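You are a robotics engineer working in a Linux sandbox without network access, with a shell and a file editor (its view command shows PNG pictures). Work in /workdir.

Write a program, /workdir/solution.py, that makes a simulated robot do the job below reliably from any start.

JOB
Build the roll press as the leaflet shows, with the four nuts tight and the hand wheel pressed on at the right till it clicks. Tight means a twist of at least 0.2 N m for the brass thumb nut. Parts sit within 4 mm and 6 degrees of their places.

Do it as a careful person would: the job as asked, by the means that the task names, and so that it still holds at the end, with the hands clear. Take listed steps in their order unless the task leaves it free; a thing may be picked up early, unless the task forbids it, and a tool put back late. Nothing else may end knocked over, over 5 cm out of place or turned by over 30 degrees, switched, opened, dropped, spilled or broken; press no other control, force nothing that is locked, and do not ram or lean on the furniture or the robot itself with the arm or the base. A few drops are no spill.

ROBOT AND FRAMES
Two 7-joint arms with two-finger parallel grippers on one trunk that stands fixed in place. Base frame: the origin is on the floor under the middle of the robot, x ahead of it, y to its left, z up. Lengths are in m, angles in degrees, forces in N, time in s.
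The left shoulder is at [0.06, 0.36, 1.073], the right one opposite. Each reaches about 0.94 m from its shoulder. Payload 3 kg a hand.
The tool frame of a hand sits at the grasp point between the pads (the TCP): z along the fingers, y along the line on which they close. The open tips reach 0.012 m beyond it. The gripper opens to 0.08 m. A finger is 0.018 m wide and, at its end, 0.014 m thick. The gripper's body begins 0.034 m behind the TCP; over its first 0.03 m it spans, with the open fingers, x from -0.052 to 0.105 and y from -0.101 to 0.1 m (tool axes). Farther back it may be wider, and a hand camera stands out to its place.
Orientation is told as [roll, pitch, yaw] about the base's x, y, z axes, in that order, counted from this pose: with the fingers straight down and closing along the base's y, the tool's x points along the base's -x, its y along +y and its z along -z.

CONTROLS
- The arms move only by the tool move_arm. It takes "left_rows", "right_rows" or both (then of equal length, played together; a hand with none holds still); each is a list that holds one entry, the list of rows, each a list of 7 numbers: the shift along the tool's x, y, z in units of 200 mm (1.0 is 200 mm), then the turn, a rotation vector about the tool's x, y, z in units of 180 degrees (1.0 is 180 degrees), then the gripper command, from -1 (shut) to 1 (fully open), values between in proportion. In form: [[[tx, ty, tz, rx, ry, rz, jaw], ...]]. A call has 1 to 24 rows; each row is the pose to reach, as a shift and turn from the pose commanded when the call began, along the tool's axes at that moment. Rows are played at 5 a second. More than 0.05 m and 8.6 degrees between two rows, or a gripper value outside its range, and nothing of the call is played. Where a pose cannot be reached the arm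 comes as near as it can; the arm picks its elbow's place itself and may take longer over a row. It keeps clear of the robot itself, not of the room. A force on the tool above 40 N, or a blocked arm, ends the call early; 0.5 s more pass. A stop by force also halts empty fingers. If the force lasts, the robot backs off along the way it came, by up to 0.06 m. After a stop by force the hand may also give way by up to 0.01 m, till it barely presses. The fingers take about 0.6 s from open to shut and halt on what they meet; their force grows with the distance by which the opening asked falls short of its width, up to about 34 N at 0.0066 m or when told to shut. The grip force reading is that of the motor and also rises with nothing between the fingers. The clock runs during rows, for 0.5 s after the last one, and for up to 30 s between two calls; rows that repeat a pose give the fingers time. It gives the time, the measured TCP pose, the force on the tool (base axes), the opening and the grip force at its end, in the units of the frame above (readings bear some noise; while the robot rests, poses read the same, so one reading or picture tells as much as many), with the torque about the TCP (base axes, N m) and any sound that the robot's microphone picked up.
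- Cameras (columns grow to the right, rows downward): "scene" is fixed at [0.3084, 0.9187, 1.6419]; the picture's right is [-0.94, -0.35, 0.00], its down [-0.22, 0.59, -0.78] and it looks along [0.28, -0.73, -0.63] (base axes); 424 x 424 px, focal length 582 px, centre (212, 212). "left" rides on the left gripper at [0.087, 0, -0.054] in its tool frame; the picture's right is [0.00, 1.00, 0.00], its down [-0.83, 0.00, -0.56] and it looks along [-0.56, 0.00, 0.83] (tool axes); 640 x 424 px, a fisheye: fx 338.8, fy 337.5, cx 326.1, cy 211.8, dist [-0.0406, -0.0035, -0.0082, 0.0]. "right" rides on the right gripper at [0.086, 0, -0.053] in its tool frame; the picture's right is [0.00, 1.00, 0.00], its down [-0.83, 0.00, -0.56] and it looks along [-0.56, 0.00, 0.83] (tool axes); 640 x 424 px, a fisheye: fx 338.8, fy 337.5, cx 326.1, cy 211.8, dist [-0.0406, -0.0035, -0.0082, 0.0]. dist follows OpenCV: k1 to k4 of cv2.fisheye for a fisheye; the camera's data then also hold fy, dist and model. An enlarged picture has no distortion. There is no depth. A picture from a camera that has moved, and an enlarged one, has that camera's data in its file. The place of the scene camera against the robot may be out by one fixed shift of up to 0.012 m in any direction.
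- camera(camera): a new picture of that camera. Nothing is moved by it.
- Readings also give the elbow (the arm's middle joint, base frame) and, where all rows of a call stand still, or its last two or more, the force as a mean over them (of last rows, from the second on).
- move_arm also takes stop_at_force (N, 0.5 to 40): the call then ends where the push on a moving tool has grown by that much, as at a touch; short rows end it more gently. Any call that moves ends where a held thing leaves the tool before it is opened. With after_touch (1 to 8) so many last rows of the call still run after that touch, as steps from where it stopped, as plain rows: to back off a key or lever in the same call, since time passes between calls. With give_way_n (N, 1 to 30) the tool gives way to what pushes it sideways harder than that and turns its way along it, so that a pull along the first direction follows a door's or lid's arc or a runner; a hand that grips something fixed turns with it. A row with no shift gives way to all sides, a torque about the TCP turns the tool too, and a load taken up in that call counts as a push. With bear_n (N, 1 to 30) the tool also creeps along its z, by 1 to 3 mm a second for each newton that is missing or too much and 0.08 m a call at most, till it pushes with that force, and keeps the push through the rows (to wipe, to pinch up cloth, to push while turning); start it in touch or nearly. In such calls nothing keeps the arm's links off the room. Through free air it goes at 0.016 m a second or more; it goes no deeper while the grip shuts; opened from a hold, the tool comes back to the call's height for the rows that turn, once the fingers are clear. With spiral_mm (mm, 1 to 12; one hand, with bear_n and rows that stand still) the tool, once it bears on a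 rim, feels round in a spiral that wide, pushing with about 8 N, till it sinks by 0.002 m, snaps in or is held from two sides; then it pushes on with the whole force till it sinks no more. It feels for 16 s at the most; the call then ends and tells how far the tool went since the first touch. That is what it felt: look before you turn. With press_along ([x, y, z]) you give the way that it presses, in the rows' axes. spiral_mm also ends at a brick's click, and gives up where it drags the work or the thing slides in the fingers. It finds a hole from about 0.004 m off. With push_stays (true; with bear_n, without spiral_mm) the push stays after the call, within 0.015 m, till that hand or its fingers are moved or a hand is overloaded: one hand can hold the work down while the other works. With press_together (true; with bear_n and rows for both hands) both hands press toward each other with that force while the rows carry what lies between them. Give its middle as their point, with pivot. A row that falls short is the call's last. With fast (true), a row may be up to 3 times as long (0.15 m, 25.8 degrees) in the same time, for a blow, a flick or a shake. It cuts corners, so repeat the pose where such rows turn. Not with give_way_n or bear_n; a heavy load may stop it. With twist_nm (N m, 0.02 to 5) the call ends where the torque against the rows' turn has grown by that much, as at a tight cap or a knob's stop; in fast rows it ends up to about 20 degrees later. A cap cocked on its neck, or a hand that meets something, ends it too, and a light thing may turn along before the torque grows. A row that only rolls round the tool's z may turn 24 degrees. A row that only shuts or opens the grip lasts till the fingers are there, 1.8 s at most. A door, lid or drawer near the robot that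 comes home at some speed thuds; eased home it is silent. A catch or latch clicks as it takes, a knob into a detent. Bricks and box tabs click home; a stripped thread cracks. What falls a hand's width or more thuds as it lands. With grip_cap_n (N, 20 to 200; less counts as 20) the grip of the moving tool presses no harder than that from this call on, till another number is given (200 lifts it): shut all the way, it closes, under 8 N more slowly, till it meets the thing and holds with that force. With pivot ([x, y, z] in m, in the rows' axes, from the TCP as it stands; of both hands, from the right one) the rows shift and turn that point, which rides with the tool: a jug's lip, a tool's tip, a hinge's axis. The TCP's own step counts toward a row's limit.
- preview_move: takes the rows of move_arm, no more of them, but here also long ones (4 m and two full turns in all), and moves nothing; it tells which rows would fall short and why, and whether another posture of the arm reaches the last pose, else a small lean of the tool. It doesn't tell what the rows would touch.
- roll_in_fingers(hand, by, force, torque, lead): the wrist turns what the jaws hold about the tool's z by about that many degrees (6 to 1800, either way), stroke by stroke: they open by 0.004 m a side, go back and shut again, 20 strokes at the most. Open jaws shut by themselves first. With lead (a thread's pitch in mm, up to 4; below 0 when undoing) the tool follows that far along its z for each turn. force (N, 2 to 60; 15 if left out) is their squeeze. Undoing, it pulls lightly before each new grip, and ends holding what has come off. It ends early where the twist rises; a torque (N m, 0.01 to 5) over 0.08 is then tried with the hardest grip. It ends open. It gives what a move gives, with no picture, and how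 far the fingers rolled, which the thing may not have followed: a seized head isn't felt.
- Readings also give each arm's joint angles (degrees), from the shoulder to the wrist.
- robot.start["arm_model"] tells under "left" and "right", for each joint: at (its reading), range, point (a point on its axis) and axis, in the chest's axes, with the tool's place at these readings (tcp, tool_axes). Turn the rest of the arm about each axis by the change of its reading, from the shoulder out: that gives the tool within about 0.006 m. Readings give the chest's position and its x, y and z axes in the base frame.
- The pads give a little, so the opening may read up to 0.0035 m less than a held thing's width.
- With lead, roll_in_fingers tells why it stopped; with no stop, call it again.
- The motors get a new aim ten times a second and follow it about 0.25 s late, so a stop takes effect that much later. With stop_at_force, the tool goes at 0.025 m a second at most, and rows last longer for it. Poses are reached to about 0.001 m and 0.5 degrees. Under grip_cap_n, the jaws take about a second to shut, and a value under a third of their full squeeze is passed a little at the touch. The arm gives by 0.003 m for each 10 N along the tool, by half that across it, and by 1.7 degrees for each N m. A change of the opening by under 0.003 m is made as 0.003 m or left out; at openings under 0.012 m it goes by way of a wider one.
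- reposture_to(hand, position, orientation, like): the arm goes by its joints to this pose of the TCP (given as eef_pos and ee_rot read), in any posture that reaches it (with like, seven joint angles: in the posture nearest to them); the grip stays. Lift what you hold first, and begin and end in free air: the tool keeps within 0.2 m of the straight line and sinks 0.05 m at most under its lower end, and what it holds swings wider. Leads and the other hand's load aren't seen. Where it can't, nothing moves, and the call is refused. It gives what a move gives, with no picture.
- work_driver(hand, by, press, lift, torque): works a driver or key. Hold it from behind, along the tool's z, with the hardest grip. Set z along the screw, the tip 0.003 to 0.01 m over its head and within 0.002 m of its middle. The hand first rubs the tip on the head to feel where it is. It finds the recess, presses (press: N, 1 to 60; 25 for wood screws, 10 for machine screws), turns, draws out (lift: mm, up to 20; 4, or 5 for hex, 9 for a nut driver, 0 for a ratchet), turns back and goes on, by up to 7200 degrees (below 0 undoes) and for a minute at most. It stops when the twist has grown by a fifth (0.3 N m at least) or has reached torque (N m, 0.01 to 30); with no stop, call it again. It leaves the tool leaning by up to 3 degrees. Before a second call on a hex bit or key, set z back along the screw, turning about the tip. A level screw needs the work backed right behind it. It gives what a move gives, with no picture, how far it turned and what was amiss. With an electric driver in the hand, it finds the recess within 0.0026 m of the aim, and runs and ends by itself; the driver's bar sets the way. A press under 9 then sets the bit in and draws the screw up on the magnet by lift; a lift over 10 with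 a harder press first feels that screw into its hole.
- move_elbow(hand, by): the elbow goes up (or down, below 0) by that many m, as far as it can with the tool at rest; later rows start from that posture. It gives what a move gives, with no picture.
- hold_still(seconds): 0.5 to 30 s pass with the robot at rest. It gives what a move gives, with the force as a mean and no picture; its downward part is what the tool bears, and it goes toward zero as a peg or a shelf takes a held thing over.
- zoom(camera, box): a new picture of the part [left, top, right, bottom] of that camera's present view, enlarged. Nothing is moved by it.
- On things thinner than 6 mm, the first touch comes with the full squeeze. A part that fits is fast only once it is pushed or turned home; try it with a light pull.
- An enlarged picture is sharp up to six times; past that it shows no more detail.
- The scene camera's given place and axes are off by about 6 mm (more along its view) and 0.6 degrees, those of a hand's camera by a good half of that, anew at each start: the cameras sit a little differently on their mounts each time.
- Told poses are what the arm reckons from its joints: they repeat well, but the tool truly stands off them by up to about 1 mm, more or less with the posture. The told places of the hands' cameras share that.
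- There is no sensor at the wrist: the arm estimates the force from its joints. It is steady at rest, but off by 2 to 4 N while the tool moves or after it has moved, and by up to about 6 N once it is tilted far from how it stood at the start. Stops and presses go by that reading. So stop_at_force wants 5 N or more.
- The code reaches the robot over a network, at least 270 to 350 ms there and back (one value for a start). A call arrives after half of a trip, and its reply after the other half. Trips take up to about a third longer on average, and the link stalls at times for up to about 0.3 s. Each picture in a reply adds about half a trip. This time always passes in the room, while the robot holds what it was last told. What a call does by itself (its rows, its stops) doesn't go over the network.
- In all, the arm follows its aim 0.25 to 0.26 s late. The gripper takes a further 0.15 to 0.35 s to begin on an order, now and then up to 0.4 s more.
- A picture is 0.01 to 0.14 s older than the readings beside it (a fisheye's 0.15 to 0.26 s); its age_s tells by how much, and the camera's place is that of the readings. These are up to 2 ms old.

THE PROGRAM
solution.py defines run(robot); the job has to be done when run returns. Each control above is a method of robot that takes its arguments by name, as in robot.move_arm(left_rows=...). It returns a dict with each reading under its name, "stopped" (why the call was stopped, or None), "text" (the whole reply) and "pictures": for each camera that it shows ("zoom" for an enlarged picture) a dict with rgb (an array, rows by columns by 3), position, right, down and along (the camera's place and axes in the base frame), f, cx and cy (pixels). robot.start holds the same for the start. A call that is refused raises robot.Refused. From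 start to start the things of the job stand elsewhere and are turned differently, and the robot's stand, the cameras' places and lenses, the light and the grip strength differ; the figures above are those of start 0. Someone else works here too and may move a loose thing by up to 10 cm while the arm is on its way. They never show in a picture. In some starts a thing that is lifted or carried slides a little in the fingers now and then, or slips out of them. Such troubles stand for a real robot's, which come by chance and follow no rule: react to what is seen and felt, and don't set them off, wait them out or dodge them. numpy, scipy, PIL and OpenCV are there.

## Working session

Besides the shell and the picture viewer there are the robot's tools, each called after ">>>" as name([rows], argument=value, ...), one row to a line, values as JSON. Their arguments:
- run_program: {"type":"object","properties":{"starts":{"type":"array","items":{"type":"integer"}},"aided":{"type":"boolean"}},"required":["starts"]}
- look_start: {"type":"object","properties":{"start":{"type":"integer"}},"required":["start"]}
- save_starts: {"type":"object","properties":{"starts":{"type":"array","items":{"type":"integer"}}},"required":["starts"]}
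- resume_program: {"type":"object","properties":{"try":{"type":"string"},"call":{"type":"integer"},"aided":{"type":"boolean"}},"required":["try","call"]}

Start 0 reads:
t: 0.0
left_eef_pos: [0.5792, 0.0134, 1.0514]
left_ee_rot: [0.0, 0.0, 0.0]
left_contact_force: [0.0, 0.0, 0.0]
left_wrist_torque: [0.0, 0.0, 0.0]
left_grip_width: 0.0801
left_grasp_force: 0.1
left_joint angles: [28.0, 14.1, 6.2, 103.1, -1.7, 62.9, 34.8]
left_elbow: [0.194, 0.2791, 1.36]
right_eef_pos: [0.5035, -0.3842, 1.0453]
right_ee_rot: [0.0, 0.0, -0.1]
right_contact_force: [0.0, 0.0, 0.0]
right_wrist_torque: [0.0, 0.0, 0.0]
right_grip_width: 0.0801
right_grasp_force: 0.1
right_joint angles: [-3.8, -16.1, 0.7, 140.2, 0.2, 55.8, -3.3]
right_elbow: [0.0519, -0.3591, 1.3991]
chest position: [0.0001, -0.0, 1.073]
chest axes: [[1.0, -0.0002, 0.0], [0.0002, 1.0, 0.0], [0.0, 0.0, 1.0]]
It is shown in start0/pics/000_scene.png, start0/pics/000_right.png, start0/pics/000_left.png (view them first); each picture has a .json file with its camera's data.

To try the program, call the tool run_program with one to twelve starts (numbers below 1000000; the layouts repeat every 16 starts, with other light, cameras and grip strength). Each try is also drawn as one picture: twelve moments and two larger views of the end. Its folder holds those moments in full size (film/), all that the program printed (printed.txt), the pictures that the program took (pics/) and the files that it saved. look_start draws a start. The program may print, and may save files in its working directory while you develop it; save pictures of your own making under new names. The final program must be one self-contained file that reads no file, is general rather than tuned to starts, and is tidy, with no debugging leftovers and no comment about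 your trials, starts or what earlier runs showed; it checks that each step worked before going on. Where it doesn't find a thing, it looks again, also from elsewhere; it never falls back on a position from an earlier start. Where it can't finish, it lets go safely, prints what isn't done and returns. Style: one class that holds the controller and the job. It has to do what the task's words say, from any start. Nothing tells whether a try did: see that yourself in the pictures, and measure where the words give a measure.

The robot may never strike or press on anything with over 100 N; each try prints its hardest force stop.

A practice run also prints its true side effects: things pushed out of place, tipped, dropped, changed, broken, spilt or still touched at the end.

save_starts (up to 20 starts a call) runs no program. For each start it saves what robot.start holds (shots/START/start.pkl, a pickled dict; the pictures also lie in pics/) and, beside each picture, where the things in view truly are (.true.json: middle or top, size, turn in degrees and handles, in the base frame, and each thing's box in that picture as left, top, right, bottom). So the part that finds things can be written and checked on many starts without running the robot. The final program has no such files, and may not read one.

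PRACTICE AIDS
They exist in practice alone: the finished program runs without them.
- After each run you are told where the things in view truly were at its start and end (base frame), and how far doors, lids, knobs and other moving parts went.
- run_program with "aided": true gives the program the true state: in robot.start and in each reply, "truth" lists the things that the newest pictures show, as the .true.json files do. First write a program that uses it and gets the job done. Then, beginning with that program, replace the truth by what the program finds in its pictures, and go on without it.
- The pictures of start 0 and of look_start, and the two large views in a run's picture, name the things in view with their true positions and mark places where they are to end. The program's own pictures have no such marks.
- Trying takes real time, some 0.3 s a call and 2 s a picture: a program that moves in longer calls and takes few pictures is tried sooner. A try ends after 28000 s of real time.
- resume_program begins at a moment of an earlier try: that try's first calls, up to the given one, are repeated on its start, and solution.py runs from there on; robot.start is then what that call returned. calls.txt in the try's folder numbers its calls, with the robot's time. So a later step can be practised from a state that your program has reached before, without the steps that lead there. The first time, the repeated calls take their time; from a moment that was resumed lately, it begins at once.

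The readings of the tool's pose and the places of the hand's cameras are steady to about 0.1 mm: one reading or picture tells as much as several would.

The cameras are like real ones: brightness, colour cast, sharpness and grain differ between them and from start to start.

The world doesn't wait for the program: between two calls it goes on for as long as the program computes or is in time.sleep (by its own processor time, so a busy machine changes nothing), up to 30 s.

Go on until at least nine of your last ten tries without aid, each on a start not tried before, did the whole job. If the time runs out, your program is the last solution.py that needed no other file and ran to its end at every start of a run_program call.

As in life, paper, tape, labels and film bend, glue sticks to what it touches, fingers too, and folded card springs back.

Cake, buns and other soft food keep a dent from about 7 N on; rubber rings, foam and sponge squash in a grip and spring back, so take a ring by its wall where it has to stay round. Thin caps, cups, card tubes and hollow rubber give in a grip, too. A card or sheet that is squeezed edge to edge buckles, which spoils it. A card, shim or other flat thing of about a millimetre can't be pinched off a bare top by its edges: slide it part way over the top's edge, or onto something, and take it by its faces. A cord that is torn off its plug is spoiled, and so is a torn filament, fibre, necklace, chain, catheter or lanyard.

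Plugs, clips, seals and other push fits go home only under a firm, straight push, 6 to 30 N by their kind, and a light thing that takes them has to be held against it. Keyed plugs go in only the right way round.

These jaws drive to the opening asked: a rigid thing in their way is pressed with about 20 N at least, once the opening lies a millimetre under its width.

```bash
cd /workdir; ls -laR . | head -50; cat start0/pics/*.json; nproc; free -g; python3 --version
```

```text
.:
total 16
drwxr-xr-x  4 agent agent 4096 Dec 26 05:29 .
drwxr-xr-x 22 root  root  4096 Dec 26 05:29 ..
drwxr-xr-x  2 agent agent 4096 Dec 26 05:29 pics
drwxr-xr-x  3 agent agent 4096 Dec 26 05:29 start0

./pics:
total 8
drwxr-xr-x 2 agent agent 4096 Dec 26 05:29 .
drwxr-xr-x 4 agent agent 4096 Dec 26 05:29 ..

./start0:
total 12
drwxr-xr-x 3 agent agent 4096 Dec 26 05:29 .
drwxr-xr-x 4 agent agent 4096 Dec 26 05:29 ..
drwxr-xr-x 2 agent agent 4096 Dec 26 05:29 pics

./start0/pics:
total 1096
drwxr-xr-x 2 agent agent   4096 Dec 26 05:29 .
drwxr-xr-x 3 agent agent   4096 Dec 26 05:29 ..
-rw-r--r-- 1 agent agent    265 Jan  1  1970 000_left.json
-rw-r--r-- 1 agent agent 382827 Jan  1  1970 000_left.png
-rw-r--r-- 1 agent agent    270 Jan  1  1970 000_right.json
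-rw-r--r-- 1 agent agent 425506 Jan  1  1970 000_right.png
-rw-r--r-- 1 agent agent    199 Jan  1  1970 000_scene.json
-rw-r--r-- 1 agent agent 289355 Jan  1  1970 000_scene.png
{"position": [0.4931, 0.013, 1.1042], "right": [-0.0001, 1.0, -0.0001], "down": [0.8266, 0.0, 0.5627], "along": [0.5627, -0.0, -0.8266], "f": 338.8, "cx": 326.1, "cy": 211.8, "fy": 337.5, "dist": [-0.0406, -0.0035, -0.0082, 0.0], "model": "fisheye", "age_s": 0.176}{"position": [0.4166, -0.3851, 1.0986], "right": [0.0006, 1.0, -0.0], "down": [0.8268, -0.0005, 0.5625], "along": [0.5625, -0.0004, -0.8268], "f": 338.8, "cx": 326.1, "cy": 211.8, "fy": 337.5, "dist": [-0.0406, -0.0035, -0.0082, 0.0], "model": "fisheye", "age_s": 0.197}{"position": [0.3084, 0.9187, 1.6419], "right": [-0.9355, -0.3534, 0.0], "down": [-0.2215, 0.5863, -0.7792], "along": [0.2754, -0.7289, -0.6268], "f": 582.5, "cx": 212.0, "cy": 212.0, "age_s": 0.105}2
               total        used        free      shared  buff/cache   available
Mem:               3           0           3           0           0           3
Swap:              0           0           0
Python 3.13.15
```

View /workdir/start0/pics/000_scene.png

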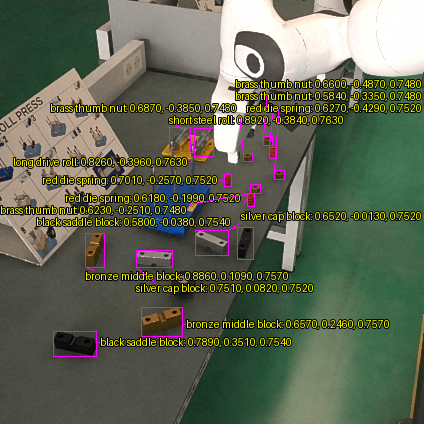

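View /workdir/start0/pics/000_right.png

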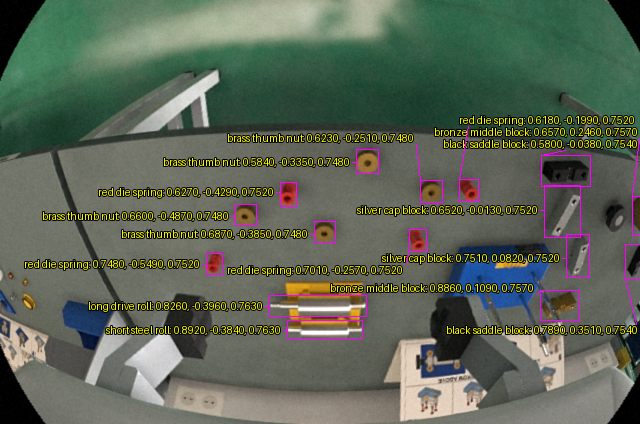

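View /workdir/start0/pics/000_left.png

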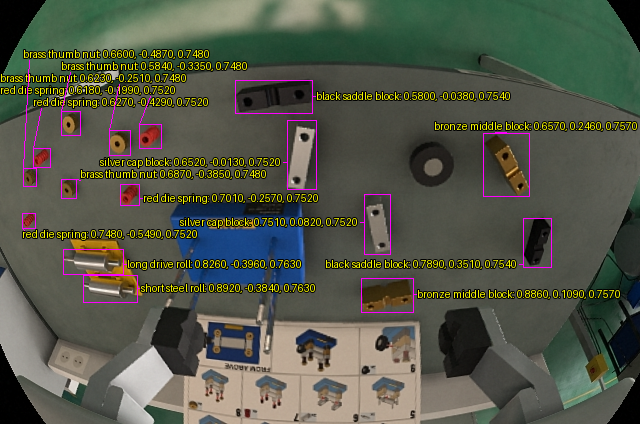

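>>> save_starts(starts=[0,1,2,3,4,5,6,7,8,9,10,11,12,13,14,15])

```text
shots/0: start.pkl, pics/000_scene.true.json, pics/000_right.true.json, pics/000_left.true.json
shots/1: start.pkl, pics/000_scene.true.json, pics/000_right.true.json, pics/000_left.true.json
shots/2: start.pkl, pics/000_scene.true.json, pics/000_right.true.json, pics/000_left.true.json
shots/3: start.pkl, pics/000_scene.true.json, pics/000_right.true.json, pics/000_left.true.json
shots/4: start.pkl, pics/000_scene.true.json, pics/000_right.true.json, pics/000_left.true.json
shots/5: start.pkl, pics/000_scene.true.json, pics/000_right.true.json, pics/000_left.true.json
shots/6: start.pkl, pics/000_scene.true.json, pics/000_right.true.json, pics/000_left.true.json
shots/7: start.pkl, pics/000_scene.true.json, pics/000_right.true.json, pics/000_left.true.json
shots/8: start.pkl, pics/000_scene.true.json, pics/000_right.true.json, pics/000_left.true.json
shots/9: start.pkl, pics/000_scene.true.json, pics/000_right.true.json, pics/000_left.true.json
shots/10: start.pkl, pics/000_scene.true.json, pics/000_right.true.json, pics/000_left.true.json
shots/11: start.pkl, pics/000_scene.true.json, pics/000_right.true.json, pics/000_left.true.json
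shots/12: start.pkl, pics/000_scene.true.json, pics/000_right.true.json, pics/000_left.true.json
shots/13: start.pkl, pics/000_scene.true.json, pics/000_right.true.json, pics/000_left.true.json
shots/14: start.pkl, pics/000_scene.true.json, pics/000_right.true.json, pics/000_left.true.json
shots/15: start.pkl, pics/000_scene.true.json, pics/000_right.true.json, pics/000_left.true.json
```

```bash
cd /workdir; ls -R shots | head -40; cat shots/0/pics/*left*.true.json; pip list 2>/dev/null
```

```text
shots:
0
1
10
11
12
13
14
15
2
3
4
5
6
7
8
9

shots/0:
pics
start.pkl

shots/0/pics:
000_left.json
000_left.png
000_left.true.json
000_right.json
000_right.png
000_right.true.json
000_scene.json
000_scene.png
000_scene.true.json

shots/1:
pics
start.pkl

shots/1/pics:
000_left.json
000_left.png
{"time_s": 0.0, "things": [{"name": "black saddle block", "centre": [0.58, -0.038, 0.754], "size": [0.02, 0.076, 0.028], "yaw": -174.0, "tilt": 0, "foot_top_z": [0.74, 0.768], "box": [235, 80, 312, 113]}, {"name": "black saddle block", "centre": [0.789, 0.351, 0.754], "size": [0.02, 0.076, 0.028], "yaw": 97.0, "tilt": 0, "foot_top_z": [0.74, 0.768], "box": [523, 218, 551, 267]}, {"name": "bronze middle block", "centre": [0.886, 0.109, 0.757], "size": [0.02, 0.076, 0.035], "yaw": -166.0, "tilt": 0, "foot_top_z": [0.74, 0.775], "box": [361, 278, 413, 312]}, {"name": "bronze middle block", "centre": [0.657, 0.246, 0.757], "size": [0.02, 0.076, 0.035], "yaw": -48.0, "tilt": 0, "foot_top_z": [0.74, 0.775], "box": [483, 133, 529, 196]}, {"name": "silver cap block", "centre": [0.751, 0.082, 0.752], "size": [0.02, 0.076, 0.025], "yaw": -76.0, "tilt": 0, "foot_top_z": [0.74, 0.765], "box": [364, 194, 390, 254]}, {"name": "silver cap block", "centre": [0.652, -0.013, 0.752], "size": [0.02, 0.076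, 0.025], "yaw": -101.0, "tilt": 0, "foot_top_z": [0.74, 0.765], "box": [287, 120, 316, 189]}, {"name": "short steel roll", "centre": [0.892, -0.384, 0.763], "size": [0.034, 0.034, 0.127], "yaw": -179.0, "tilt": 90, "foot_top_z": [0.745, 0.781], "box": [83, 275, 137, 302]}, {"name": "long drive roll", "centre": [0.826, -0.396, 0.763], "size": [0.034, 0.034, 0.15], "yaw": -179.0, "tilt": 90, "foot_top_z": [0.745, 0.781], "box": [63, 249, 123, 274]}, {"name": "red die spring", "centre": [0.701, -0.257, 0.752], "size": [0.018, 0.018, 0.025], "yaw": -123.0, "tilt": 0, "foot_top_z": [0.74, 0.765], "box": [120, 184, 139, 205]}, {"name": "red die spring", "centre": [0.748, -0.549, 0.752], "size": [0.018, 0.018, 0.025], "yaw": -86.0, "tilt": 0, "foot_top_z": [0.74, 0.765], "box": [22, 213, 35, 228]}, {"name": "red die spring", "centre": [0.627, -0.429, 0.752], "size": [0.018, 0.018, 0.025], "yaw": -12.0, "tilt": 0, "foot_top_z": [0.74, 0.765], "box": [33, 148, 50, 167]}, {"name": "red die spring", "centre": [0.618, -0.199, 0.752], "size": [0.018, 0.018, 0.025], "yaw": -87.0, "tilt": 0, "foot_top_z": [0.74, 0.765], "box": [139, 124, 161, 148]}, {"name": "brass thumb nut", "centre": [0.623, -0.251, 0.748], "size": [0.026, 0.026, 0.016], "yaw": -16.0, "tilt": 0, "foot_top_z": [0.74, 0.756], "box": [109, 130, 130, 155]}, {"name": "brass thumb nut", "centre": [0.687, -0.385, 0.748], "size": [0.026, 0.026, 0.016], "yaw": 25.0, "tilt": 0, "foot_top_z": [0.74, 0.756], "box": [61, 179, 76, 198]}, {"name": "brass thumb nut", "centre": [0.584, -0.335, 0.748], "size": [0.026, 0.026, 0.016], "yaw": 56.0, "tilt": 0, "foot_top_z": [0.74, 0.756], "box": [61, 111, 80, 135]}, {"name": "brass thumb nut", "centre": [0.66, -0.487, 0.748], "size": [0.026, 0.026, 0.016], "yaw": 118.0, "tilt": 0, "foot_top_z":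 [0.74, 0.756], "box": [23, 168, 36, 186]}]}
```

```bash
cd /workdir; cat > /tmp/a.py <<'E'
import pickle, json, numpy as np
s=pickle.load(open('shots/0/start.pkl','rb'))
def show(d,ind=0):
    for k,v in d.items():
        if isinstance(v,dict):
            print(' '*ind+k); show(v,ind+2)
        elif isinstance(v,np.ndarray) and v.size>20: print(' '*ind+k, v.shape, v.dtype)
        else: print(' '*ind+k, repr(v)[:1500])
show(s)
names=set()
for i in range(16):
    th={}
    for c in ['scene','left','right']:
        for t in json.load(open(f'shots/{i}/pics/000_{c}.true.json'))['things']:
            th[(t['name'],tuple(t.get('centre',t.get('top'))))]=t
    s=pickle.load(open(f'shots/{i}/start.pkl','rb'))
    print(i, s['left_eef_pos'], s['right_eef_pos'], s['chest position'], s['pictures']['scene']['position'])
    for k in sorted(th): print('   ',k, th[k]['yaw'], th[k]['tilt'], th[k]['size'])
E
python3 /tmp/a.py | head -220; python3 -c "
import cv2, scipy, numpy, PIL; print(cv2.__version__, scipy.__version__, numpy.__version__, PIL.__version__)"; python3 -c "import matplotlib"; python3 -c "import sklearn";  python3 -c "import torch"; python3 -c "import mujoco"; which gcc
```

```text
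stopped None
text 't: 0.0\nleft_eef_pos: [0.5792, 0.0134, 1.0514]\nleft_ee_rot: [0.0, 0.0, 0.0]\nleft_contact_force: [0.0, 0.0, 0.0]\nleft_wrist_torque: [0.0, 0.0, 0.0]\nleft_grip_width: 0.0801\nleft_grasp_force: 0.1\nleft_joint angles: [28.0, 14.1, 6.2, 103.1, -1.7, 62.9, 34.8]\nleft_elbow: [0.194, 0.2791, 1.36]\nright_eef_pos: [0.5035, -0.3842, 1.0453]\nright_ee_rot: [0.0, 0.0, -0.1]\nright_contact_force: [0.0, 0.0, 0.0]\nright_wrist_torque: [0.0, 0.0, 0.0]\nright_grip_width: 0.0801\nright_grasp_force: 0.1\nright_joint angles: [-3.8, -16.1, 0.7, 140.2, 0.2, 55.8, -3.3]\nright_elbow: [0.0519, -0.3591, 1.3991]\nchest position: [0.0001, -0.0, 1.073]\nchest axes: [[1.0, -0.0002, 0.0], [0.0002, 1.0, 0.0], [0.0, 0.0, 1.0]]'
t 0.0
left_eef_pos [0.5792, 0.0134, 1.0514]
left_ee_rot [0.0, 0.0, 0.0]
left_contact_force [0.0, 0.0, 0.0]
left_wrist_torque [0.0, 0.0, 0.0]
left_grip_width 0.0801
left_grasp_force 0.1
left_joint angles [28.0, 14.1, 6.2, 103.1, -1.7, 62.9, 34.8]
left_elbow [0.194, 0.2791, 1.36]
right_eef_pos [0.5035, -0.3842, 1.0453]
right_ee_rot [0.0, 0.0, -0.1]
right_contact_force [0.0, 0.0, 0.0]
right_wrist_torque [0.0, 0.0, 0.0]
right_grip_width 0.0801
right_grasp_force 0.1
right_joint angles [-3.8, -16.1, 0.7, 140.2, 0.2, 55.8, -3.3]
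right_elbow [0.0519, -0.3591, 1.3991]
chest position [0.0001, -0.0, 1.073]
chest axes [[1.0, -0.0002, 0.0], [0.0002, 1.0, 0.0], [0.0, 0.0, 1.0]]
pictures
  scene
    position array([0.3084, 0.9187, 1.6419])
    right array([-0.9355, -0.3534,  0.    ])
    down array([-0.2215,  0.5863, -0.7792])
    along array([ 0.2754, -0.7289, -0.6268])
    f 582.5
    cx 212.0
    cy 212.0
    age_s 0.105
    rgb (424, 424, 3) uint8
  right
    position array([ 0.4166, -0.3851,  1.0986])
    right array([ 6.e-04,  1.e+00, -0.e+00])
    down array([ 8.268e-01, -5.000e-04,  5.625e-01])
    along array([ 5.625e-01, -4.000e-04, -8.268e-01])
    f 338.8
    cx 326.1
    cy 211.8
    fy 337.5
    dist array([-0.0406, -0.0035, -0.0082,  0.    ])
    model 'fisheye'
    age_s 0.197
    rgb (424, 640, 3) uint8
  left
    position array([0.4931, 0.013 , 1.1042])
    right array([-1.e-04,  1.e+00, -1.e-04])
    down array([0.8266, 0.    , 0.5627])
    along array([ 0.5627, -0.    , -0.8266])
    f 338.8
    cx 326.1
    cy 211.8
    fy 337.5
    dist array([-0.0406, -0.0035, -0.0082,  0.    ])
    model 'fisheye'
    age_s 0.176
    rgb (424, 640, 3) uint8
arm_model
  left
    at [28.04, 14.09, 6.23, 103.06, -1.71, 62.93, 34.85]
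    range [[-164.0, 164.0], [-99.0, 99.0], [-164.0, 164.0], [6.0, 174.0], [-164.0, 164.0], [-33.0, 179.0], [-209.0, 119.0]]
    point [[0.06, 0.36, 0.0], [0.06, 0.36, 0.0], [0.1279, 0.3238, 0.3065], [0.1939, 0.2786, 0.2865], [0.5067, 0.0637, 0.1853], [0.5067, 0.0637, 0.1853], [0.5789, 0.0134, 0.0783]]
    axis [[0.0, 0.0, -1.0], [0.47, 0.8827, 0.0], [-0.2148, 0.1144, -0.9699], [0.5602, 0.828, -0.0264], [-0.7308, 0.509, 0.4548], [0.5716, 0.8206, 0.0002], [-0.0003, 0.0, 1.0]]
    slides [False, False, False, False, False, False, False]
    tcp [0.579, 0.0134, -0.0217]
    tool_axes [[-1.0, 0.0002, -0.0003], [0.0002, 1.0, 0.0], [0.0003, 0.0, -1.0]]
  right
    at [-3.82, -16.06, 0.67, 140.19, 0.24, 55.84, -3.27]
    range [[-164.0, 164.0], [-99.0, 99.0], [-164.0, 164.0], [6.0, 174.0], [-164.0, 164.0], [-33.0, 179.0], [-209.0, 119.0]]
    point [[0.06, -0.36, 0.0], [0.06, -0.36, 0.0], [-0.0272, -0.3542, 0.3037], [0.052, -0.3585, 0.3265], [0.4155, -0.3792, 0.1793], [0.4155, -0.3792, 0.1793], [0.5034, -0.3842, 0.0723]]
    axis [[0.0, 0.0, 1.0], [0.0667, 0.9978, 0.0], [-0.2759, 0.0184, 0.961], [0.0554, 0.9985, -0.0032], [0.8263, -0.0477, -0.5612], [0.0578, 0.9983, 0.0002], [0.0003, 0.0002, -1.0]]
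    slides [False, False, False, False, False, False, False]
    tcp [0.5034, -0.3842, -0.0277]
    tool_axes [[-1.0, 0.0008, -0.0003], [0.0008, 1.0, 0.0002], [0.0003, 0.0002, -1.0]]
0 [0.5792, 0.0134, 1.0514] [0.5035, -0.3842, 1.0453] [0.0001, -0.0, 1.073] [0.3084 0.9187 1.6419]
    ('black saddle block', (0.58, -0.038, 0.754)) -174.0 0 [0.02, 0.076, 0.028]
    ('black saddle block', (0.789, 0.351, 0.754)) 97.0 0 [0.02, 0.076, 0.028]
    ('brass thumb nut', (0.584, -0.335, 0.748)) 56.0 0 [0.026, 0.026, 0.016]
    ('brass thumb nut', (0.623, -0.251, 0.748)) -16.0 0 [0.026, 0.026, 0.016]
    ('brass thumb nut', (0.66, -0.487, 0.748)) 118.0 0 [0.026, 0.026, 0.016]
    ('brass thumb nut', (0.687, -0.385, 0.748)) 25.0 0 [0.026, 0.026, 0.016]
    ('bronze middle block', (0.657, 0.246, 0.757)) -48.0 0 [0.02, 0.076, 0.035]
    ('bronze middle block', (0.886, 0.109, 0.757)) -166.0 0 [0.02, 0.076, 0.035]
    ('long drive roll', (0.826, -0.396, 0.763)) -179.0 90 [0.034, 0.034, 0.15]
    ('red die spring', (0.618, -0.199, 0.752)) -87.0 0 [0.018, 0.018, 0.025]
    ('red die spring', (0.627, -0.429, 0.752)) -12.0 0 [0.018, 0.018, 0.025]
    ('red die spring', (0.701, -0.257, 0.752)) -123.0 0 [0.018, 0.018, 0.025]
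    ('red die spring', (0.748, -0.549, 0.752)) -86.0 0 [0.018, 0.018, 0.025]
    ('short steel roll', (0.892, -0.384, 0.763)) -179.0 90 [0.034, 0.034, 0.127]
    ('silver cap block', (0.652, -0.013, 0.752)) -101.0 0 [0.02, 0.076, 0.025]
    ('silver cap block', (0.751, 0.082, 0.752)) -76.0 0 [0.02, 0.076, 0.025]
1 [0.5003, 0.1805, 1.0324] [0.586, -0.3515, 1.0914] [-0.0001, 0.0, 1.073] [ 0.0426 -0.5705  1.2476]
    ('black saddle block', (0.65, 0.5, 0.754)) 49.0 0 [0.02, 0.076, 0.028]
    ('black saddle block', (0.657, 0.058, 0.754)) 167.0 0 [0.02, 0.076, 0.028]
    ('brass thumb nut', (0.588, -0.339, 0.748)) -72.0 0 [0.026, 0.026, 0.016]
    ('brass thumb nut', (0.591, -0.139, 0.748)) -148.0 0 [0.026, 0.026, 0.016]
    ('brass thumb nut', (0.596, -0.04, 0.748)) -110.0 0 [0.026, 0.026, 0.016]
    ('brass thumb nut', (0.843, -0.073, 0.748)) -93.0 0 [0.026, 0.026, 0.016]
    ('bronze middle block', (0.627, 0.379, 0.757)) -148.0 0 [0.02, 0.076, 0.035]
    ('bronze middle block', (0.748, 0.279, 0.757)) 119.0 0 [0.02, 0.076, 0.035]
    ('long drive roll', (0.702, -0.199, 0.763)) 170.0 90 [0.034, 0.034, 0.15]
    ('red die spring', (0.648, -0.02, 0.752)) -121.0 0 [0.018, 0.018, 0.025]
    ('red die spring', (0.746, -0.419, 0.752)) 42.0 0 [0.018, 0.018, 0.025]
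    ('red die spring', (0.751, -0.083, 0.752)) -92.0 0 [0.018, 0.018, 0.025]
    ('red die spring', (0.787, -0.323, 0.752)) 75.0 0 [0.018, 0.018, 0.025]
    ('short steel roll', (0.769, -0.199, 0.763)) 170.0 90 [0.034, 0.034, 0.127]
    ('silver cap block', (0.731, 0.405, 0.752)) 87.0 0 [0.02, 0.076, 0.025]
    ('silver cap block', (0.902, 0.164, 0.752)) 69.0 0 [0.02, 0.076, 0.025]
2 [0.5025, 0.1162, 1.0214] [0.5046, -0.3913, 1.0981] [0.0, 0.0001, 1.0729] [0.304  0.1953 2.1823]
    ('black saddle block', (0.727, 0.06, 0.754)) 154.0 0 [0.02, 0.076, 0.028]
    ('black saddle block', (0.759, 0.258, 0.754)) 1.0 0 [0.02, 0.076, 0.028]
    ('brass thumb nut', (0.601, -0.245, 0.748)) -154.0 0 [0.026, 0.026, 0.016]
    ('brass thumb nut', (0.631, -0.401, 0.748)) 82.0 0 [0.026, 0.026, 0.016]
    ('brass thumb nut', (0.655, -0.293, 0.748)) -151.0 0 [0.026, 0.026, 0.016]
    ('brass thumb nut', (0.741, -0.425, 0.748)) 15.0 0 [0.026, 0.026, 0.016]
    ('bronze middle block', (0.612, 0.368, 0.757)) 27.0 0 [0.02, 0.076, 0.035]
    ('bronze middle block', (0.707, 0.29, 0.757)) -180.0 0 [0.02, 0.076, 0.035]
    ('long drive roll', (0.844, -0.364, 0.763)) -173.0 90 [0.034, 0.034, 0.15]
    ('red die spring', (0.611, -0.452, 0.752)) -141.0 0 [0.018, 0.018, 0.025]
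    ('red die spring', (0.661, 0.007, 0.752)) -18.0 0 [0.018, 0.018, 0.025]
    ('red die spring', (0.698, -0.224, 0.752)) 168.0 0 [0.018, 0.018, 0.025]
    ('red die spring', (0.699, -0.594, 0.752)) 161.0 0 [0.018, 0.018, 0.025]
    ('short steel roll', (0.908, -0.345, 0.763)) -173.0 90 [0.034, 0.034, 0.127]
    ('silver cap block', (0.659, -0.06, 0.752)) 20.0 0 [0.02, 0.076, 0.025]
    ('silver cap block', (0.839, 0.203, 0.752)) -169.0 0 [0.02, 0.076, 0.025]
3 [0.5723, 0.2269, 1.0133] [0.4651, -0.2965, 1.0298] [0.0002, -0.0, 1.0732] [0.4927 0.2034 1.8774]
    ('black saddle block', (0.642, 0.518, 0.754)) 5.0 0 [0.02, 0.076, 0.028]
    ('black saddle block', (0.693, 0.342, 0.754)) -87.0 0 [0.02, 0.076, 0.028]
    ('brass thumb nut', (0.618, -0.322, 0.748)) -46.0 0 [0.026, 0.026, 0.016]
    ('brass thumb nut', (0.661, -0.145, 0.748)) 155.0 0 [0.026, 0.026, 0.016]
    ('brass thumb nut', (0.714, -0.325, 0.748)) 83.0 0 [0.026, 0.026, 0.016]
    ('brass thumb nut', (0.794, -0.415, 0.748)) -19.0 0 [0.026, 0.026, 0.016]
    ('bronze middle block', (0.65, 0.035, 0.757)) -61.0 0 [0.02, 0.076, 0.035]
    ('bronze middle block', (0.844, 0.28, 0.757)) 134.0 0 [0.02, 0.076, 0.035]
    ('long drive roll', (0.845, -0.273, 0.763)) -171.0 90 [0.034, 0.034, 0.15]
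    ('red die spring', (0.582, -0.202, 0.752)) -50.0 0 [0.018, 0.018, 0.025]
    ('red die spring', (0.606, -0.402, 0.752)) 36.0 0 [0.018, 0.018, 0.025]
    ('red die spring', (0.616, -0.145, 0.752)) -58.0 0 [0.018, 0.018, 0.025]
    ('red die spring', (0.762, -0.145, 0.752)) 34.0 0 [0.018, 0.018, 0.025]
    ('short steel roll', (0.908, -0.252, 0.763)) -171.0 90 [0.034, 0.034, 0.127]
    ('silver cap block', (0.722, 0.495, 0.752)) 26.0 0 [0.02, 0.076, 0.025]
    ('silver cap block', (0.891, 0.133, 0.752)) -135.0 0 [0.02, 0.076, 0.025]
4 [0.6162, 0.1474, 1.0742] [0.5984, -0.3003, 1.0589] [-0.0001, 0.0001, 1.0729] [ 0.2731 -1.0514  1.6136]
    ('black saddle block', (0.657, 0.308, 0.754)) 44.0 0 [0.02, 0.076, 0.028]
    ('black saddle block', (0.859, 0.047, 0.754)) 79.0 0 [0.02, 0.076, 0.028]
    ('brass thumb nut', (0.605, -0.302, 0.748)) 7.0 0 [0.026, 0.026, 0.016]
    ('brass thumb nut', (0.609, -0.382, 0.748)) 169.0 0 [0.026, 0.026, 0.016]
    ('brass thumb nut', (0.708, -0.408, 0.748)) -5.0 0 [0.026, 0.026, 0.016]
    ('brass thumb nut', (0.8, -0.306, 0.748)) -84.0 0 [0.026, 0.026, 0.016]
    ('bronze middle block', (0.612, -0.149, 0.757)) -120.0 0 [0.02, 0.076, 0.035]
    ('bronze middle block', (0.891, 0.335, 0.757)) -90.0 0 [0.02, 0.076, 0.035]
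    ('long drive roll', (0.802, -0.412, 0.763)) 173.0 90 [0.034, 0.034, 0.15]
    ('red die spring', (0.628, -0.024, 0.752)) 78.0 0 [0.018, 0.018, 0.025]
    ('red die spring', (0.682, -0.156, 0.752)) 9.0 0 [0.018, 0.018, 0.025]
    ('red die spring', (0.716, -0.265, 0.752)) 140.0 0 [0.018, 0.018, 0.025]
    ('red die spring', (0.762, -0.238, 0.752)) -65.0 0 [0.018, 0.018, 0.025]
    ('short steel roll', (0.869, -0.409, 0.763)) 173.0 90 [0.034, 0.034, 0.127]
    ('silver cap block', (0.584, 0.325, 0.752)) -18.0 0 [0.02, 0.076, 0.025]
    ('silver cap block', (0.763, 0.16, 0.752)) -100.0 0 [0.02, 0.076, 0.025]
5 [0.5974, 0.1766, 1.1023] [0.5044, -0.2888, 1.0368] [-0.0001, 0.0001, 1.0729] [0.4908 0.2684 1.8811]
    ('black saddle block', (0.758, 0.489, 0.754)) -126.0 0 [0.02, 0.076, 0.028]
    ('black saddle block', (0.832, 0.24, 0.754)) -25.0 0 [0.02, 0.076, 0.028]
    ('brass thumb nut', (0.579, -0.336, 0.748)) -25.0 0 [0.026, 0.026, 0.016]
    ('brass thumb nut', (0.596, -0.063, 0.748)) 43.0 0 [0.026, 0.026, 0.016]
    ('brass thumb nut', (0.657, -0.334, 0.748)) -29.0 0 [0.026, 0.026, 0.016]
    ('brass thumb nut', (0.681, -0.394, 0.748)) -79.0 0 [0.026, 0.026, 0.016]
    ('bronze middle block', (0.763, 0.299, 0.757)) -174.0 0 [0.02, 0.076, 0.035]
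    ('bronze middle block', (0.857, 0.394, 0.757)) -111.0 0 [0.02, 0.076, 0.035]
    ('long drive roll', (0.752, -0.242, 0.763)) -162.0 90 [0.034, 0.034, 0.15]
    ('red die spring', (0.628, -0.151, 0.752)) 57.0 0 [0.018, 0.018, 0.025]
    ('red die spring', (0.691, 0.086, 0.752)) -4.0 0 [0.018, 0.018, 0.025]
    ('red die spring', (0.748, -0.367, 0.752)) 119.0 0 [0.018, 0.018, 0.025]
    ('red die spring', (0.796, -0.482, 0.752)) -146.0 0 [0.018, 0.018, 0.025]
    ('short steel roll', (0.811, -0.21, 0.763)) -162.0 90 [0.034, 0.034, 0.127]
    ('silver cap block', (0.611, -0.004, 0.752)) -114.0 0 [0.02, 0.076, 0.025]
    ('silver cap block', (0.64, 0.314, 0.752)) -135.0 0 [0.02, 0.076, 0.025]
6 [0.5089, 0.1714, 1.0257] [0.5309, -0.2751, 1.0074] [0.0002, 0.0, 1.073] [0.4461 0.2812 1.8269]
    ('black saddle block', (0.818, 0.195, 0.754)) -43.0 0 [0.02, 0.076, 0.028]
    ('black saddle block', (0.891, 0.154, 0.754)) 13.0 0 [0.02, 0.076, 0.028]
    ('brass thumb nut', (0.604, -0.4, 0.748)) 45.0 0 [0.026, 0.026, 0.016]
    ('brass thumb nut', (0.629, -0.156, 0.748)) 130.0 0 [0.026, 0.026, 0.016]
    ('brass thumb nut', (0.657, -0.329, 0.748)) 127.0 0 [0.026, 0.026, 0.016]
    ('brass thumb nut', (0.707, -0.221, 0.748)) 98.0 0 [0.026, 0.026, 0.016]
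    ('bronze middle block', (0.745, 0.504, 0.757)) -123.0 0 [0.02, 0.076, 0.035]
    ('bronze middle block', (0.839, 0.292, 0.757)) 142.0 0 [0.02, 0.076, 0.035]
    ('long drive roll', (0.793, -0.318, 0.763)) -174.0 90 [0.034, 0.034, 0.15]
    ('red die spring', (0.584, -0.034, 0.752)) 67.0 0 [0.018, 0.018, 0.025]
    ('red die spring', (0.678, -0.094, 0.752)) -41.0 0 [0.018, 0.018, 0.025]
    ('red die spring', (0.718, -0.431, 0.752)) -57.0 0 [0.018, 0.018, 0.025]
    ('red die spring', (0.814, -0.119, 0.752)) -87.0 0 [0.018, 0.018, 0.025]
    ('short steel roll', (0.857, -0.299, 0.763)) -174.0 90 [0.034, 0.034, 0.127]
    ('silver cap block', (0.607, 0.375, 0.752)) 147.0 0 [0.02, 0.076, 0.025]
    ('silver cap block', (0.754, 0.311, 0.752)) -144.0 0 [0.02, 0.076, 0.025]
7 [0.4923, 0.2812, 1.0649] [0.5473, -0.1425, 1.0663] [0.0001, -0.0002, 1.0729] [0.4439 0.5037 1.8192]
    ('black saddle block', (0.699, 0.658, 0.754)) 40.0 0 [0.02, 0.076, 0.028]
    ('black saddle block', (0.718, 0.451, 0.754)) 159.0 0 [0.02, 0.076, 0.028]
    ('brass thumb nut', (0.593, -0.115, 0.748)) -101.0 0 [0.026, 0.026, 0.016]
    ('brass thumb nut', (0.597, -0.277, 0.748)) -144.0 0 [0.026, 0.026, 0.016]
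    ('brass thumb nut', (0.604, -0.023, 0.748)) 136.0 0 [0.026, 0.026, 0.016]
    ('brass thumb nut', (0.685, -0.014, 0.748)) 44.0 0 [0.026, 0.026, 0.016]
    ('bronze middle block', (0.633, 0.482, 0.757)) -98.0 0 [0.02, 0.076, 0.035]
    ('bronze middle block', (0.848, 0.426, 0.757)) -55.0 0 [0.02, 0.076, 0.035]
    ('long drive roll', (0.796, -0.125, 0.763)) -144.0 90 [0.034, 0.034, 0.15]
    ('red die spring', (0.65, 0.112, 0.752)) 70.0 0 [0.018, 0.018, 0.025]
    ('red die spring', (0.693, 0.067, 0.752)) -47.0 0 [0.018, 0.018, 0.025]
    ('red die spring', (0.706, -0.242, 0.752)) 145.0 0 [0.018, 0.018, 0.025]
    ('red die spring', (0.735, 0.031, 0.752)) 108.0 0 [0.018, 0.018, 0.025]
    ('short steel roll', (0.842, -0.077, 0.763)) -144.0 90 [0.034, 0.034, 0.127]
    ('silver cap block', (0.627, 0.668, 0.752)) -11.0 0 [0.02, 0.076, 0.025]
    ('silver cap block', (0.668, 0.262, 0.752)) 27.0 0 [0.02, 0.076, 0.025]
8 [0.6111, 0.254, 1.057] [0.5487, -0.2484, 1.0049] [0.0, 0.0, 1.073] [ 0.5201 -0.0644  1.7772]
    ('black saddle block', (0.63, 0.369, 0.754)) -76.0 0 [0.02, 0.076, 0.028]
    ('black saddle block', (0.692, 0.287, 0.754)) -84.0 0 [0.02, 0.076, 0.028]
    ('brass thumb nut', (0.585, -0.24, 0.748)) -40.0 0 [0.026, 0.026, 0.016]
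    ('brass thumb nut', (0.615, -0.144, 0.748)) -107.0 0 [0.026, 0.026, 0.016]
    ('brass thumb nut', (0.639, -0.034, 0.748)) -33.0 0 [0.026, 0.026, 0.016]
    ('brass thumb nut', (0.657, -0.243, 0.748)) -151.0 0 [0.026, 0.026, 0.016]
    ('bronze middle block', (0.733, -0.018, 0.757)) -89.0 0 [0.02, 0.076, 0.035]
    ('bronze middle block', (0.861, 0.445, 0.757)) -142.0 0 [0.02, 0.076, 0.035]
4.12.0 1.16.1 2.3.5 12.3.0Traceback (most recent call last):
  File "/tmp/a.py", line 18, in <module>
    for k in sorted(th): print('   ',k, th[k]['yaw'], th[k]['tilt'], th[k]['size'])
                         ~~~~~^^^^^^^^^^^^^^^^^^^^^^^^^^^^^^^^^^^^^^^^^^^^^^^^^^^^^
BrokenPipeError: [Errno 32] Broken pipe
Traceback (most recent call last):
  File "<string>", line 1, in <module>
    import matplotlib
ModuleNotFoundError: No module named 'matplotlib'
Traceback (most recent call last):
  File "<string>", line 1, in <module>
    import sklearn
ModuleNotFoundError: No module named 'sklearn'
Traceback (most recent call last):
  File "<string>", line 1, in <module>
    import torch
ModuleNotFoundError: No module named 'torch'
which: no gcc in (/usr/local/sbin:/usr/local/bin:/usr/sbin:/usr/bin:/sbin:/bin)
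```

```bash
cd /workdir; mkdir -p v; python3 -c "
import cv2,numpy as np
for c in ['scene']:
    ims=[cv2.imread(f'shots/{i}/pics/000_{c}.png') for i in range(16)]
    cv2.imwrite(f'v/all_{c}.png',np.vstack([np.hstack(ims[r*4:r*4+4]) for r in range(4)]))
for a in range(4):
    ims=[np.hstack([cv2.imread(f'shots/{i}/pics/000_{c}.png') for c in ['right','left']]) for i in range(a*4,a*4+4)]
    cv2.imwrite(f'v/all_h{a}.png',np.vstack(ims))
"
```

```text
(no output)
```

View /workdir/v/all_scene.png

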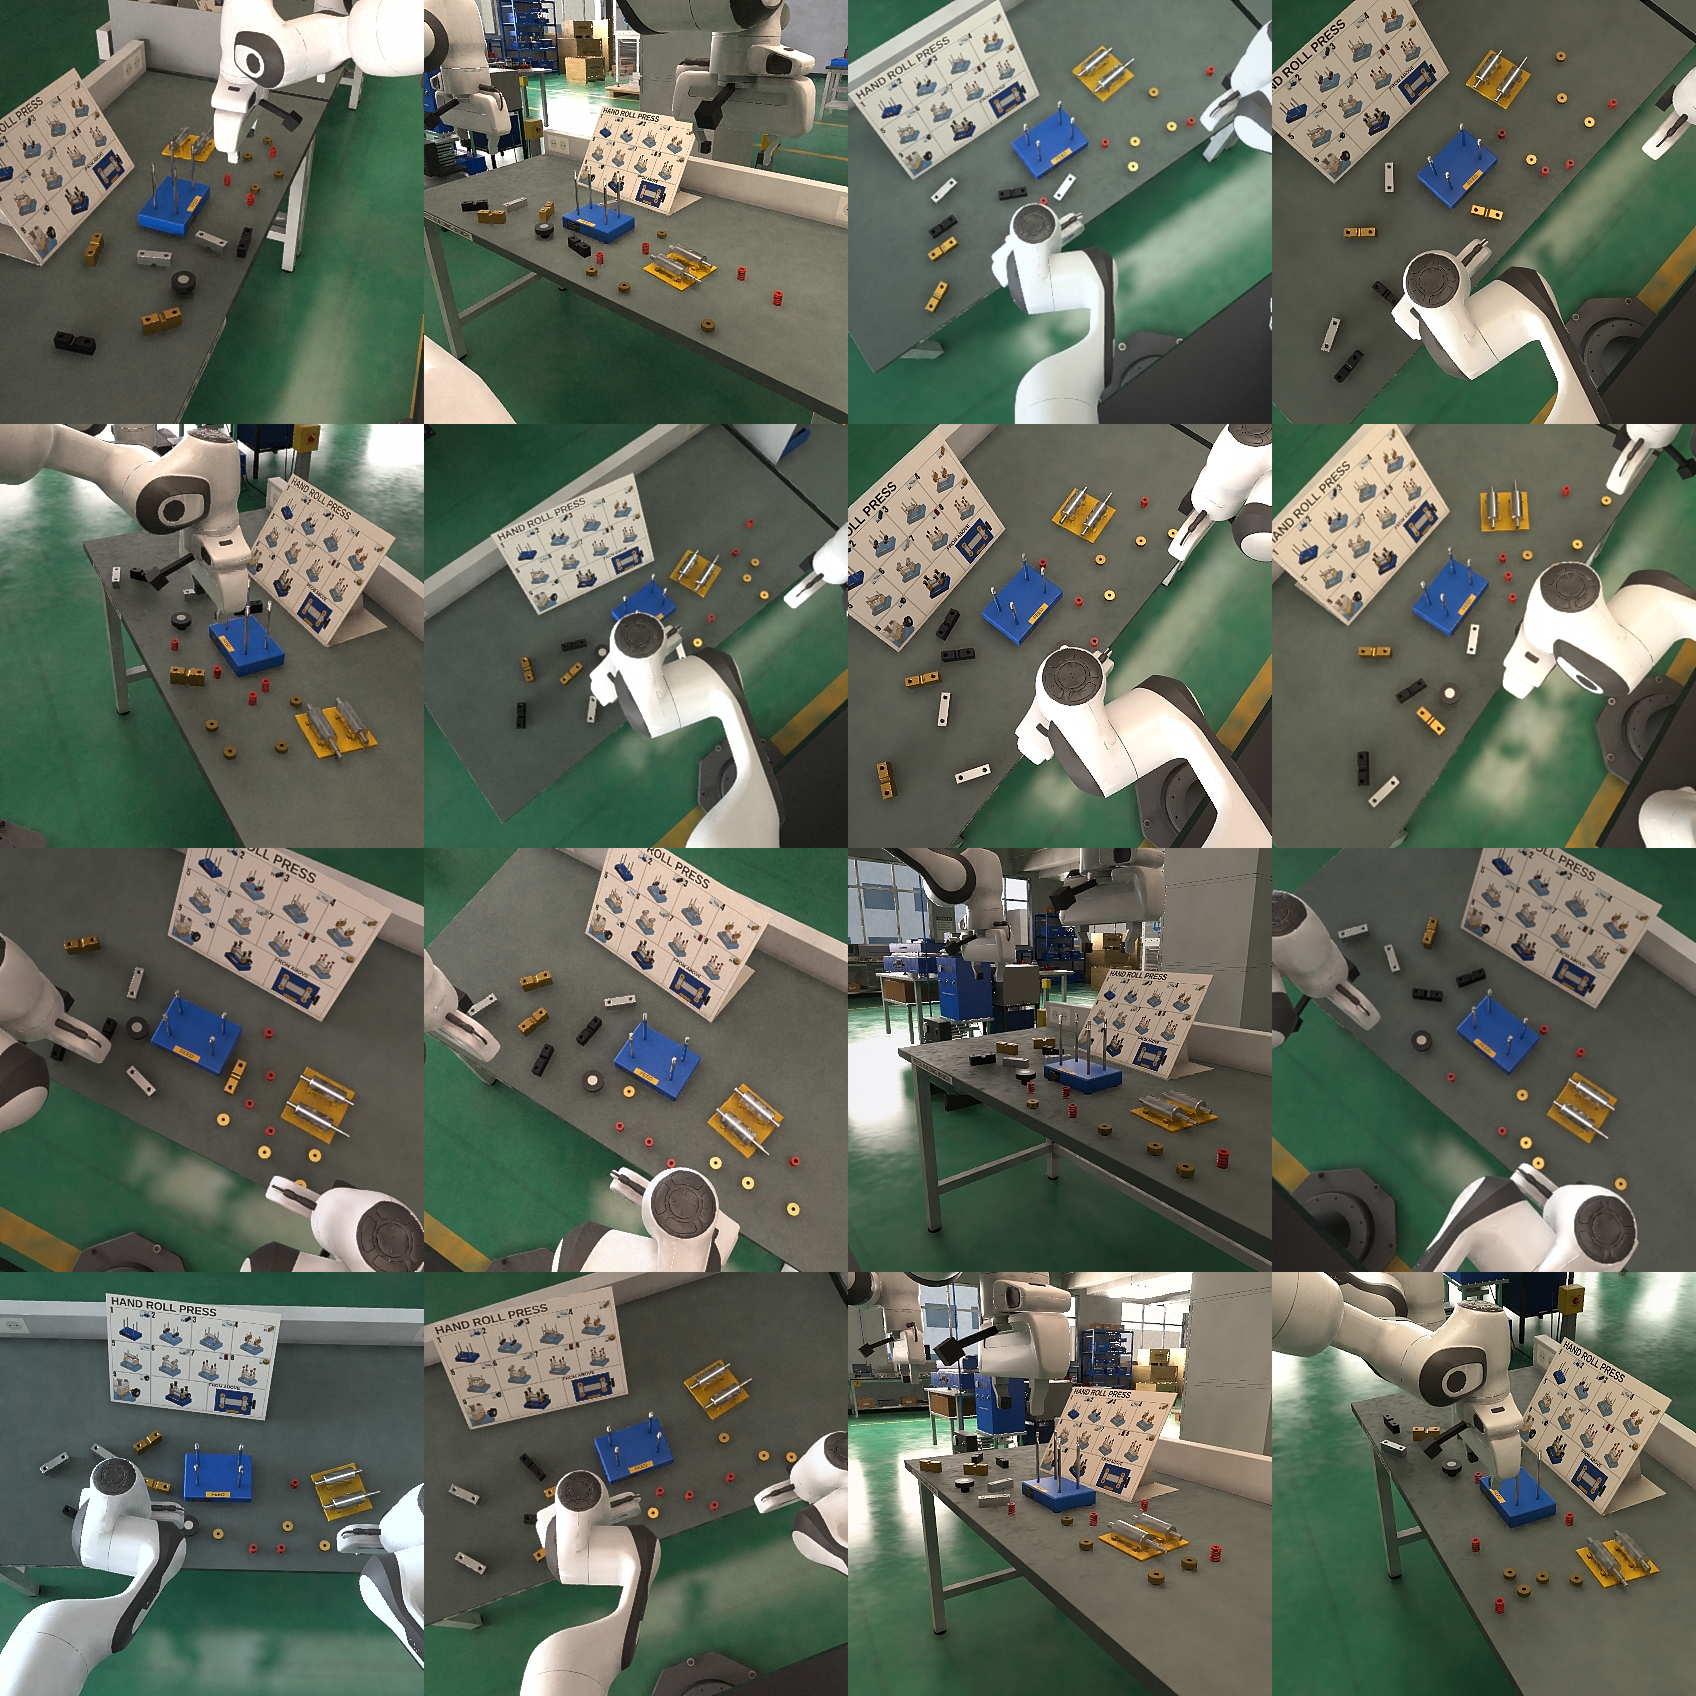

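```bash
cd /workdir; cat > solution.py <<'E'
import numpy as np, cv2
def run(robot):
    def sv(n,r):
        cv2.imwrite(n+'.png', r['pictures']['zoom']['rgb'][:,:,::-1])
        print(n, {k:(v if k!='rgb' else v.shape) for k,v in r['pictures']['zoom'].items()})
    r=robot.zoom(camera='scene', box=[100,0,290,190]); sv('leaf',r); print(r['text'])
    i=0
    for y in (30,85):
        for x in (100,160,220):
            r=robot.zoom(camera='scene', box=[x,y,x+70,y+70]); sv(f'leaf{i}',r); i+=1
    r=robot.zoom(camera='scene', box=[180,160,260,240]); sv('base',r)
    r=robot.zoom(camera='scene', box=[300,180,375,255]); sv('rolls',r)
    print(robot.start.get('truth'))
    print([a for a in dir(robot) if not a.startswith('_')])
E
```

```text
(no output)
```

>>> run_program(starts=[12], aided=true)

```text
start 12: the program ran to its end; ended at 5 s after 9 calls; force stops 0; side effects: none; picture: runs/002_start12/film.png
truly, at the start (base frame, m): black saddle block middle [0.638, 0.317, 0.754], turned -78.0 degrees; black saddle block middle [0.673, 0.45, 0.754], turned 154.0 degrees; bronze middle block middle [0.876, 0.285, 0.757], turned 38.0 degrees; bronze middle block middle [0.756, 0.258, 0.757], turned -15.0 degrees; silver cap block middle [0.812, 0.522, 0.752], turned -143.0 degrees; silver cap block middle [0.841, 0.395, 0.752], turned 147.0 degrees; short steel roll middle [0.789, -0.207, 0.763], turned -162.0 degrees; long drive roll middle [0.73, -0.238, 0.763], turned -162.0 degrees; red die spring middle [0.6, 0.01, 0.752], turned 72.0 degrees; red die spring middle [0.772, -0.096, 0.752], turned 92.0 degrees; red die spring middle [0.669, -0.4, 0.752], turned 152.0 degrees; red die spring middle [0.601, -0.058, 0.752], turned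 -82.0 degrees; brass thumb nut middle [0.635, 0.097, 0.748], turned 82.0 degrees; brass thumb nut middle [0.659, -0.075, 0.748], turned -152.0 degrees; brass thumb nut middle [0.611, -0.165, 0.748], turned -122.0 degrees; brass thumb nut middle [0.619, -0.272, 0.748], turned -57.0 degrees
truly, at the end (base frame, m): black saddle block middle [0.638, 0.317, 0.754], turned -78.0 degrees; black saddle block middle [0.673, 0.45, 0.754], turned 154.0 degrees; bronze middle block middle [0.876, 0.285, 0.757], turned 38.0 degrees; bronze middle block middle [0.756, 0.258, 0.757], turned -15.0 degrees; silver cap block middle [0.812, 0.522, 0.752], turned -143.0 degrees; silver cap block middle [0.841, 0.395, 0.752], turned 147.0 degrees; short steel roll middle [0.789, -0.207, 0.763], turned -162.0 degrees; long drive roll middle [0.73, -0.238, 0.763], turned -162.0 degrees; red die spring middle [0.6, 0.01, 0.752], turned 72.0 degrees; red die spring middle [0.772, -0.096, 0.752], turned 92.0 degrees; red die spring middle [0.669, -0.4, 0.752], turned 152.0 degrees; red die spring middle [0.601, -0.058, 0.752], turned -82.0 degrees; brass thumb nut middle [0.635, 0.097, 0.748], turned 82.0 degrees; brass thumb nut middle [0.659, -0.075, 0.748], turned -152.0 degrees; brass thumb nut middle [0.611, -0.165, 0.748], turned -122.0 degrees; brass thumb nut middle [0.619, -0.272, 0.748], turned -57.0 degrees
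array([ 0.3368,  0.0079, -0.9416]), 'f': 3292.2, 'cx': -497.5, 'cy': 180.9, 'age_s': 0.119, 'rgb': (424, 424, 3)}
[{'name': 'black saddle block', 'centre': [0.638, 0.317, 0.754], 'size': [0.02, 0.076, 0.028], 'yaw': -78.0, 'tilt': 0, 'foot_top_z': [0.74, 0.768]}, {'name': 'black saddle block', 'centre': [0.673, 0.45, 0.754], 'size': [0.02, 0.076, 0.028], 'yaw': 154.0, 'tilt': 0, 'foot_top_z': [0.74, 0.768]}, {'name': 'bronze middle block', 'centre': [0.876, 0.285, 0.757], 'size': [0.02, 0.076, 0.035], 'yaw': 38.0, 'tilt': 0, 'foot_top_z': [0.74, 0.775]}, {'name': 'bronze middle block', 'centre': [0.756, 0.258, 0.757], 'size': [0.02, 0.076, 0.035], 'yaw': -15.0, 'tilt': 0, 'foot_top_z': [0.74, 0.775]}, {'name': 'silver cap block', 'centre': [0.812, 0.522, 0.752], 'size': [0.02, 0.076, 0.025], 'yaw': -143.0, 'tilt': 0, 'foot_top_z': [0.74, 0.765]}, {'name': 'silver cap block', 'centre': [0.841, 0.395, 0.752], 'size': [0.02, 0.076, 0.025], 'yaw': 147.0, 'tilt': 0, 'foot_top_z': [0.74, 0.765]}, {'name': 'short steel roll', 'centre': [0.789, -0.207, 0.763], 'size': [0.034, 0.034, 0.127], 'yaw': -162.0, 'tilt': 90, 'foot_top_z': [0.745, 0.781]}, {'name': 'long drive roll', 'centre': [0.73, -0.238, 0.763], 'size': [0.034, 0.034, 0.15], 'yaw': -162.0, 'tilt': 90, 'foot_top_z': [0.745, 0.781]}, {'name': 'red die spring', 'centre': [0.6, 0.01, 0.752], 'size': [0.018, 0.018, 0.025], 'yaw': 72.0, 'tilt': 0, 'foot_top_z': [0.74, 0.765]}, {'name': 'red die spring', 'centre': [0.772, -0.096, 0.752], 'size': [0.018, 0.018, 0.025], 'yaw': 92.0, 'tilt': 0, 'foot_top_z': [0.74, 0.765]}, {'name': 'red die spring', 'centre': [0.669, -0.4, 0.752], 'size': [0.018, 0.018, 0.025], 'yaw': 152.0, 'tilt': 0, 'foot_top_z': [0.74, 0.765]}, {'name': 'red die spring', 'centre': [0.601, -0.058, 0.752],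 'size': [0.018, 0.018, 0.025], 'yaw': -82.0, 'tilt': 0, 'foot_top_z': [0.74, 0.765]}, {'name': 'brass thumb nut', 'centre': [0.635, 0.097, 0.748], 'size': [0.026, 0.026, 0.016], 'yaw': 82.0, 'tilt': 0, 'foot_top_z': [0.74, 0.756]}, {'name': 'brass thumb nut', 'centre': [0.659, -0.075, 0.748], 'size': [0.026, 0.026, 0.016], 'yaw': -152.0, 'tilt': 0, 'foot_top_z': [0.74, 0.756]}, {'name': 'brass thumb nut', 'centre': [0.611, -0.165, 0.748], 'size': [0.026, 0.026, 0.016], 'yaw': -122.0, 'tilt': 0, 'foot_top_z': [0.74, 0.756]}, {'name': 'brass thumb nut', 'centre': [0.619, -0.272, 0.748], 'size': [0.026, 0.026, 0.016], 'yaw': -57.0, 'tilt': 0, 'foot_top_z': [0.74, 0.756]}]
['Refused', 'start']
```

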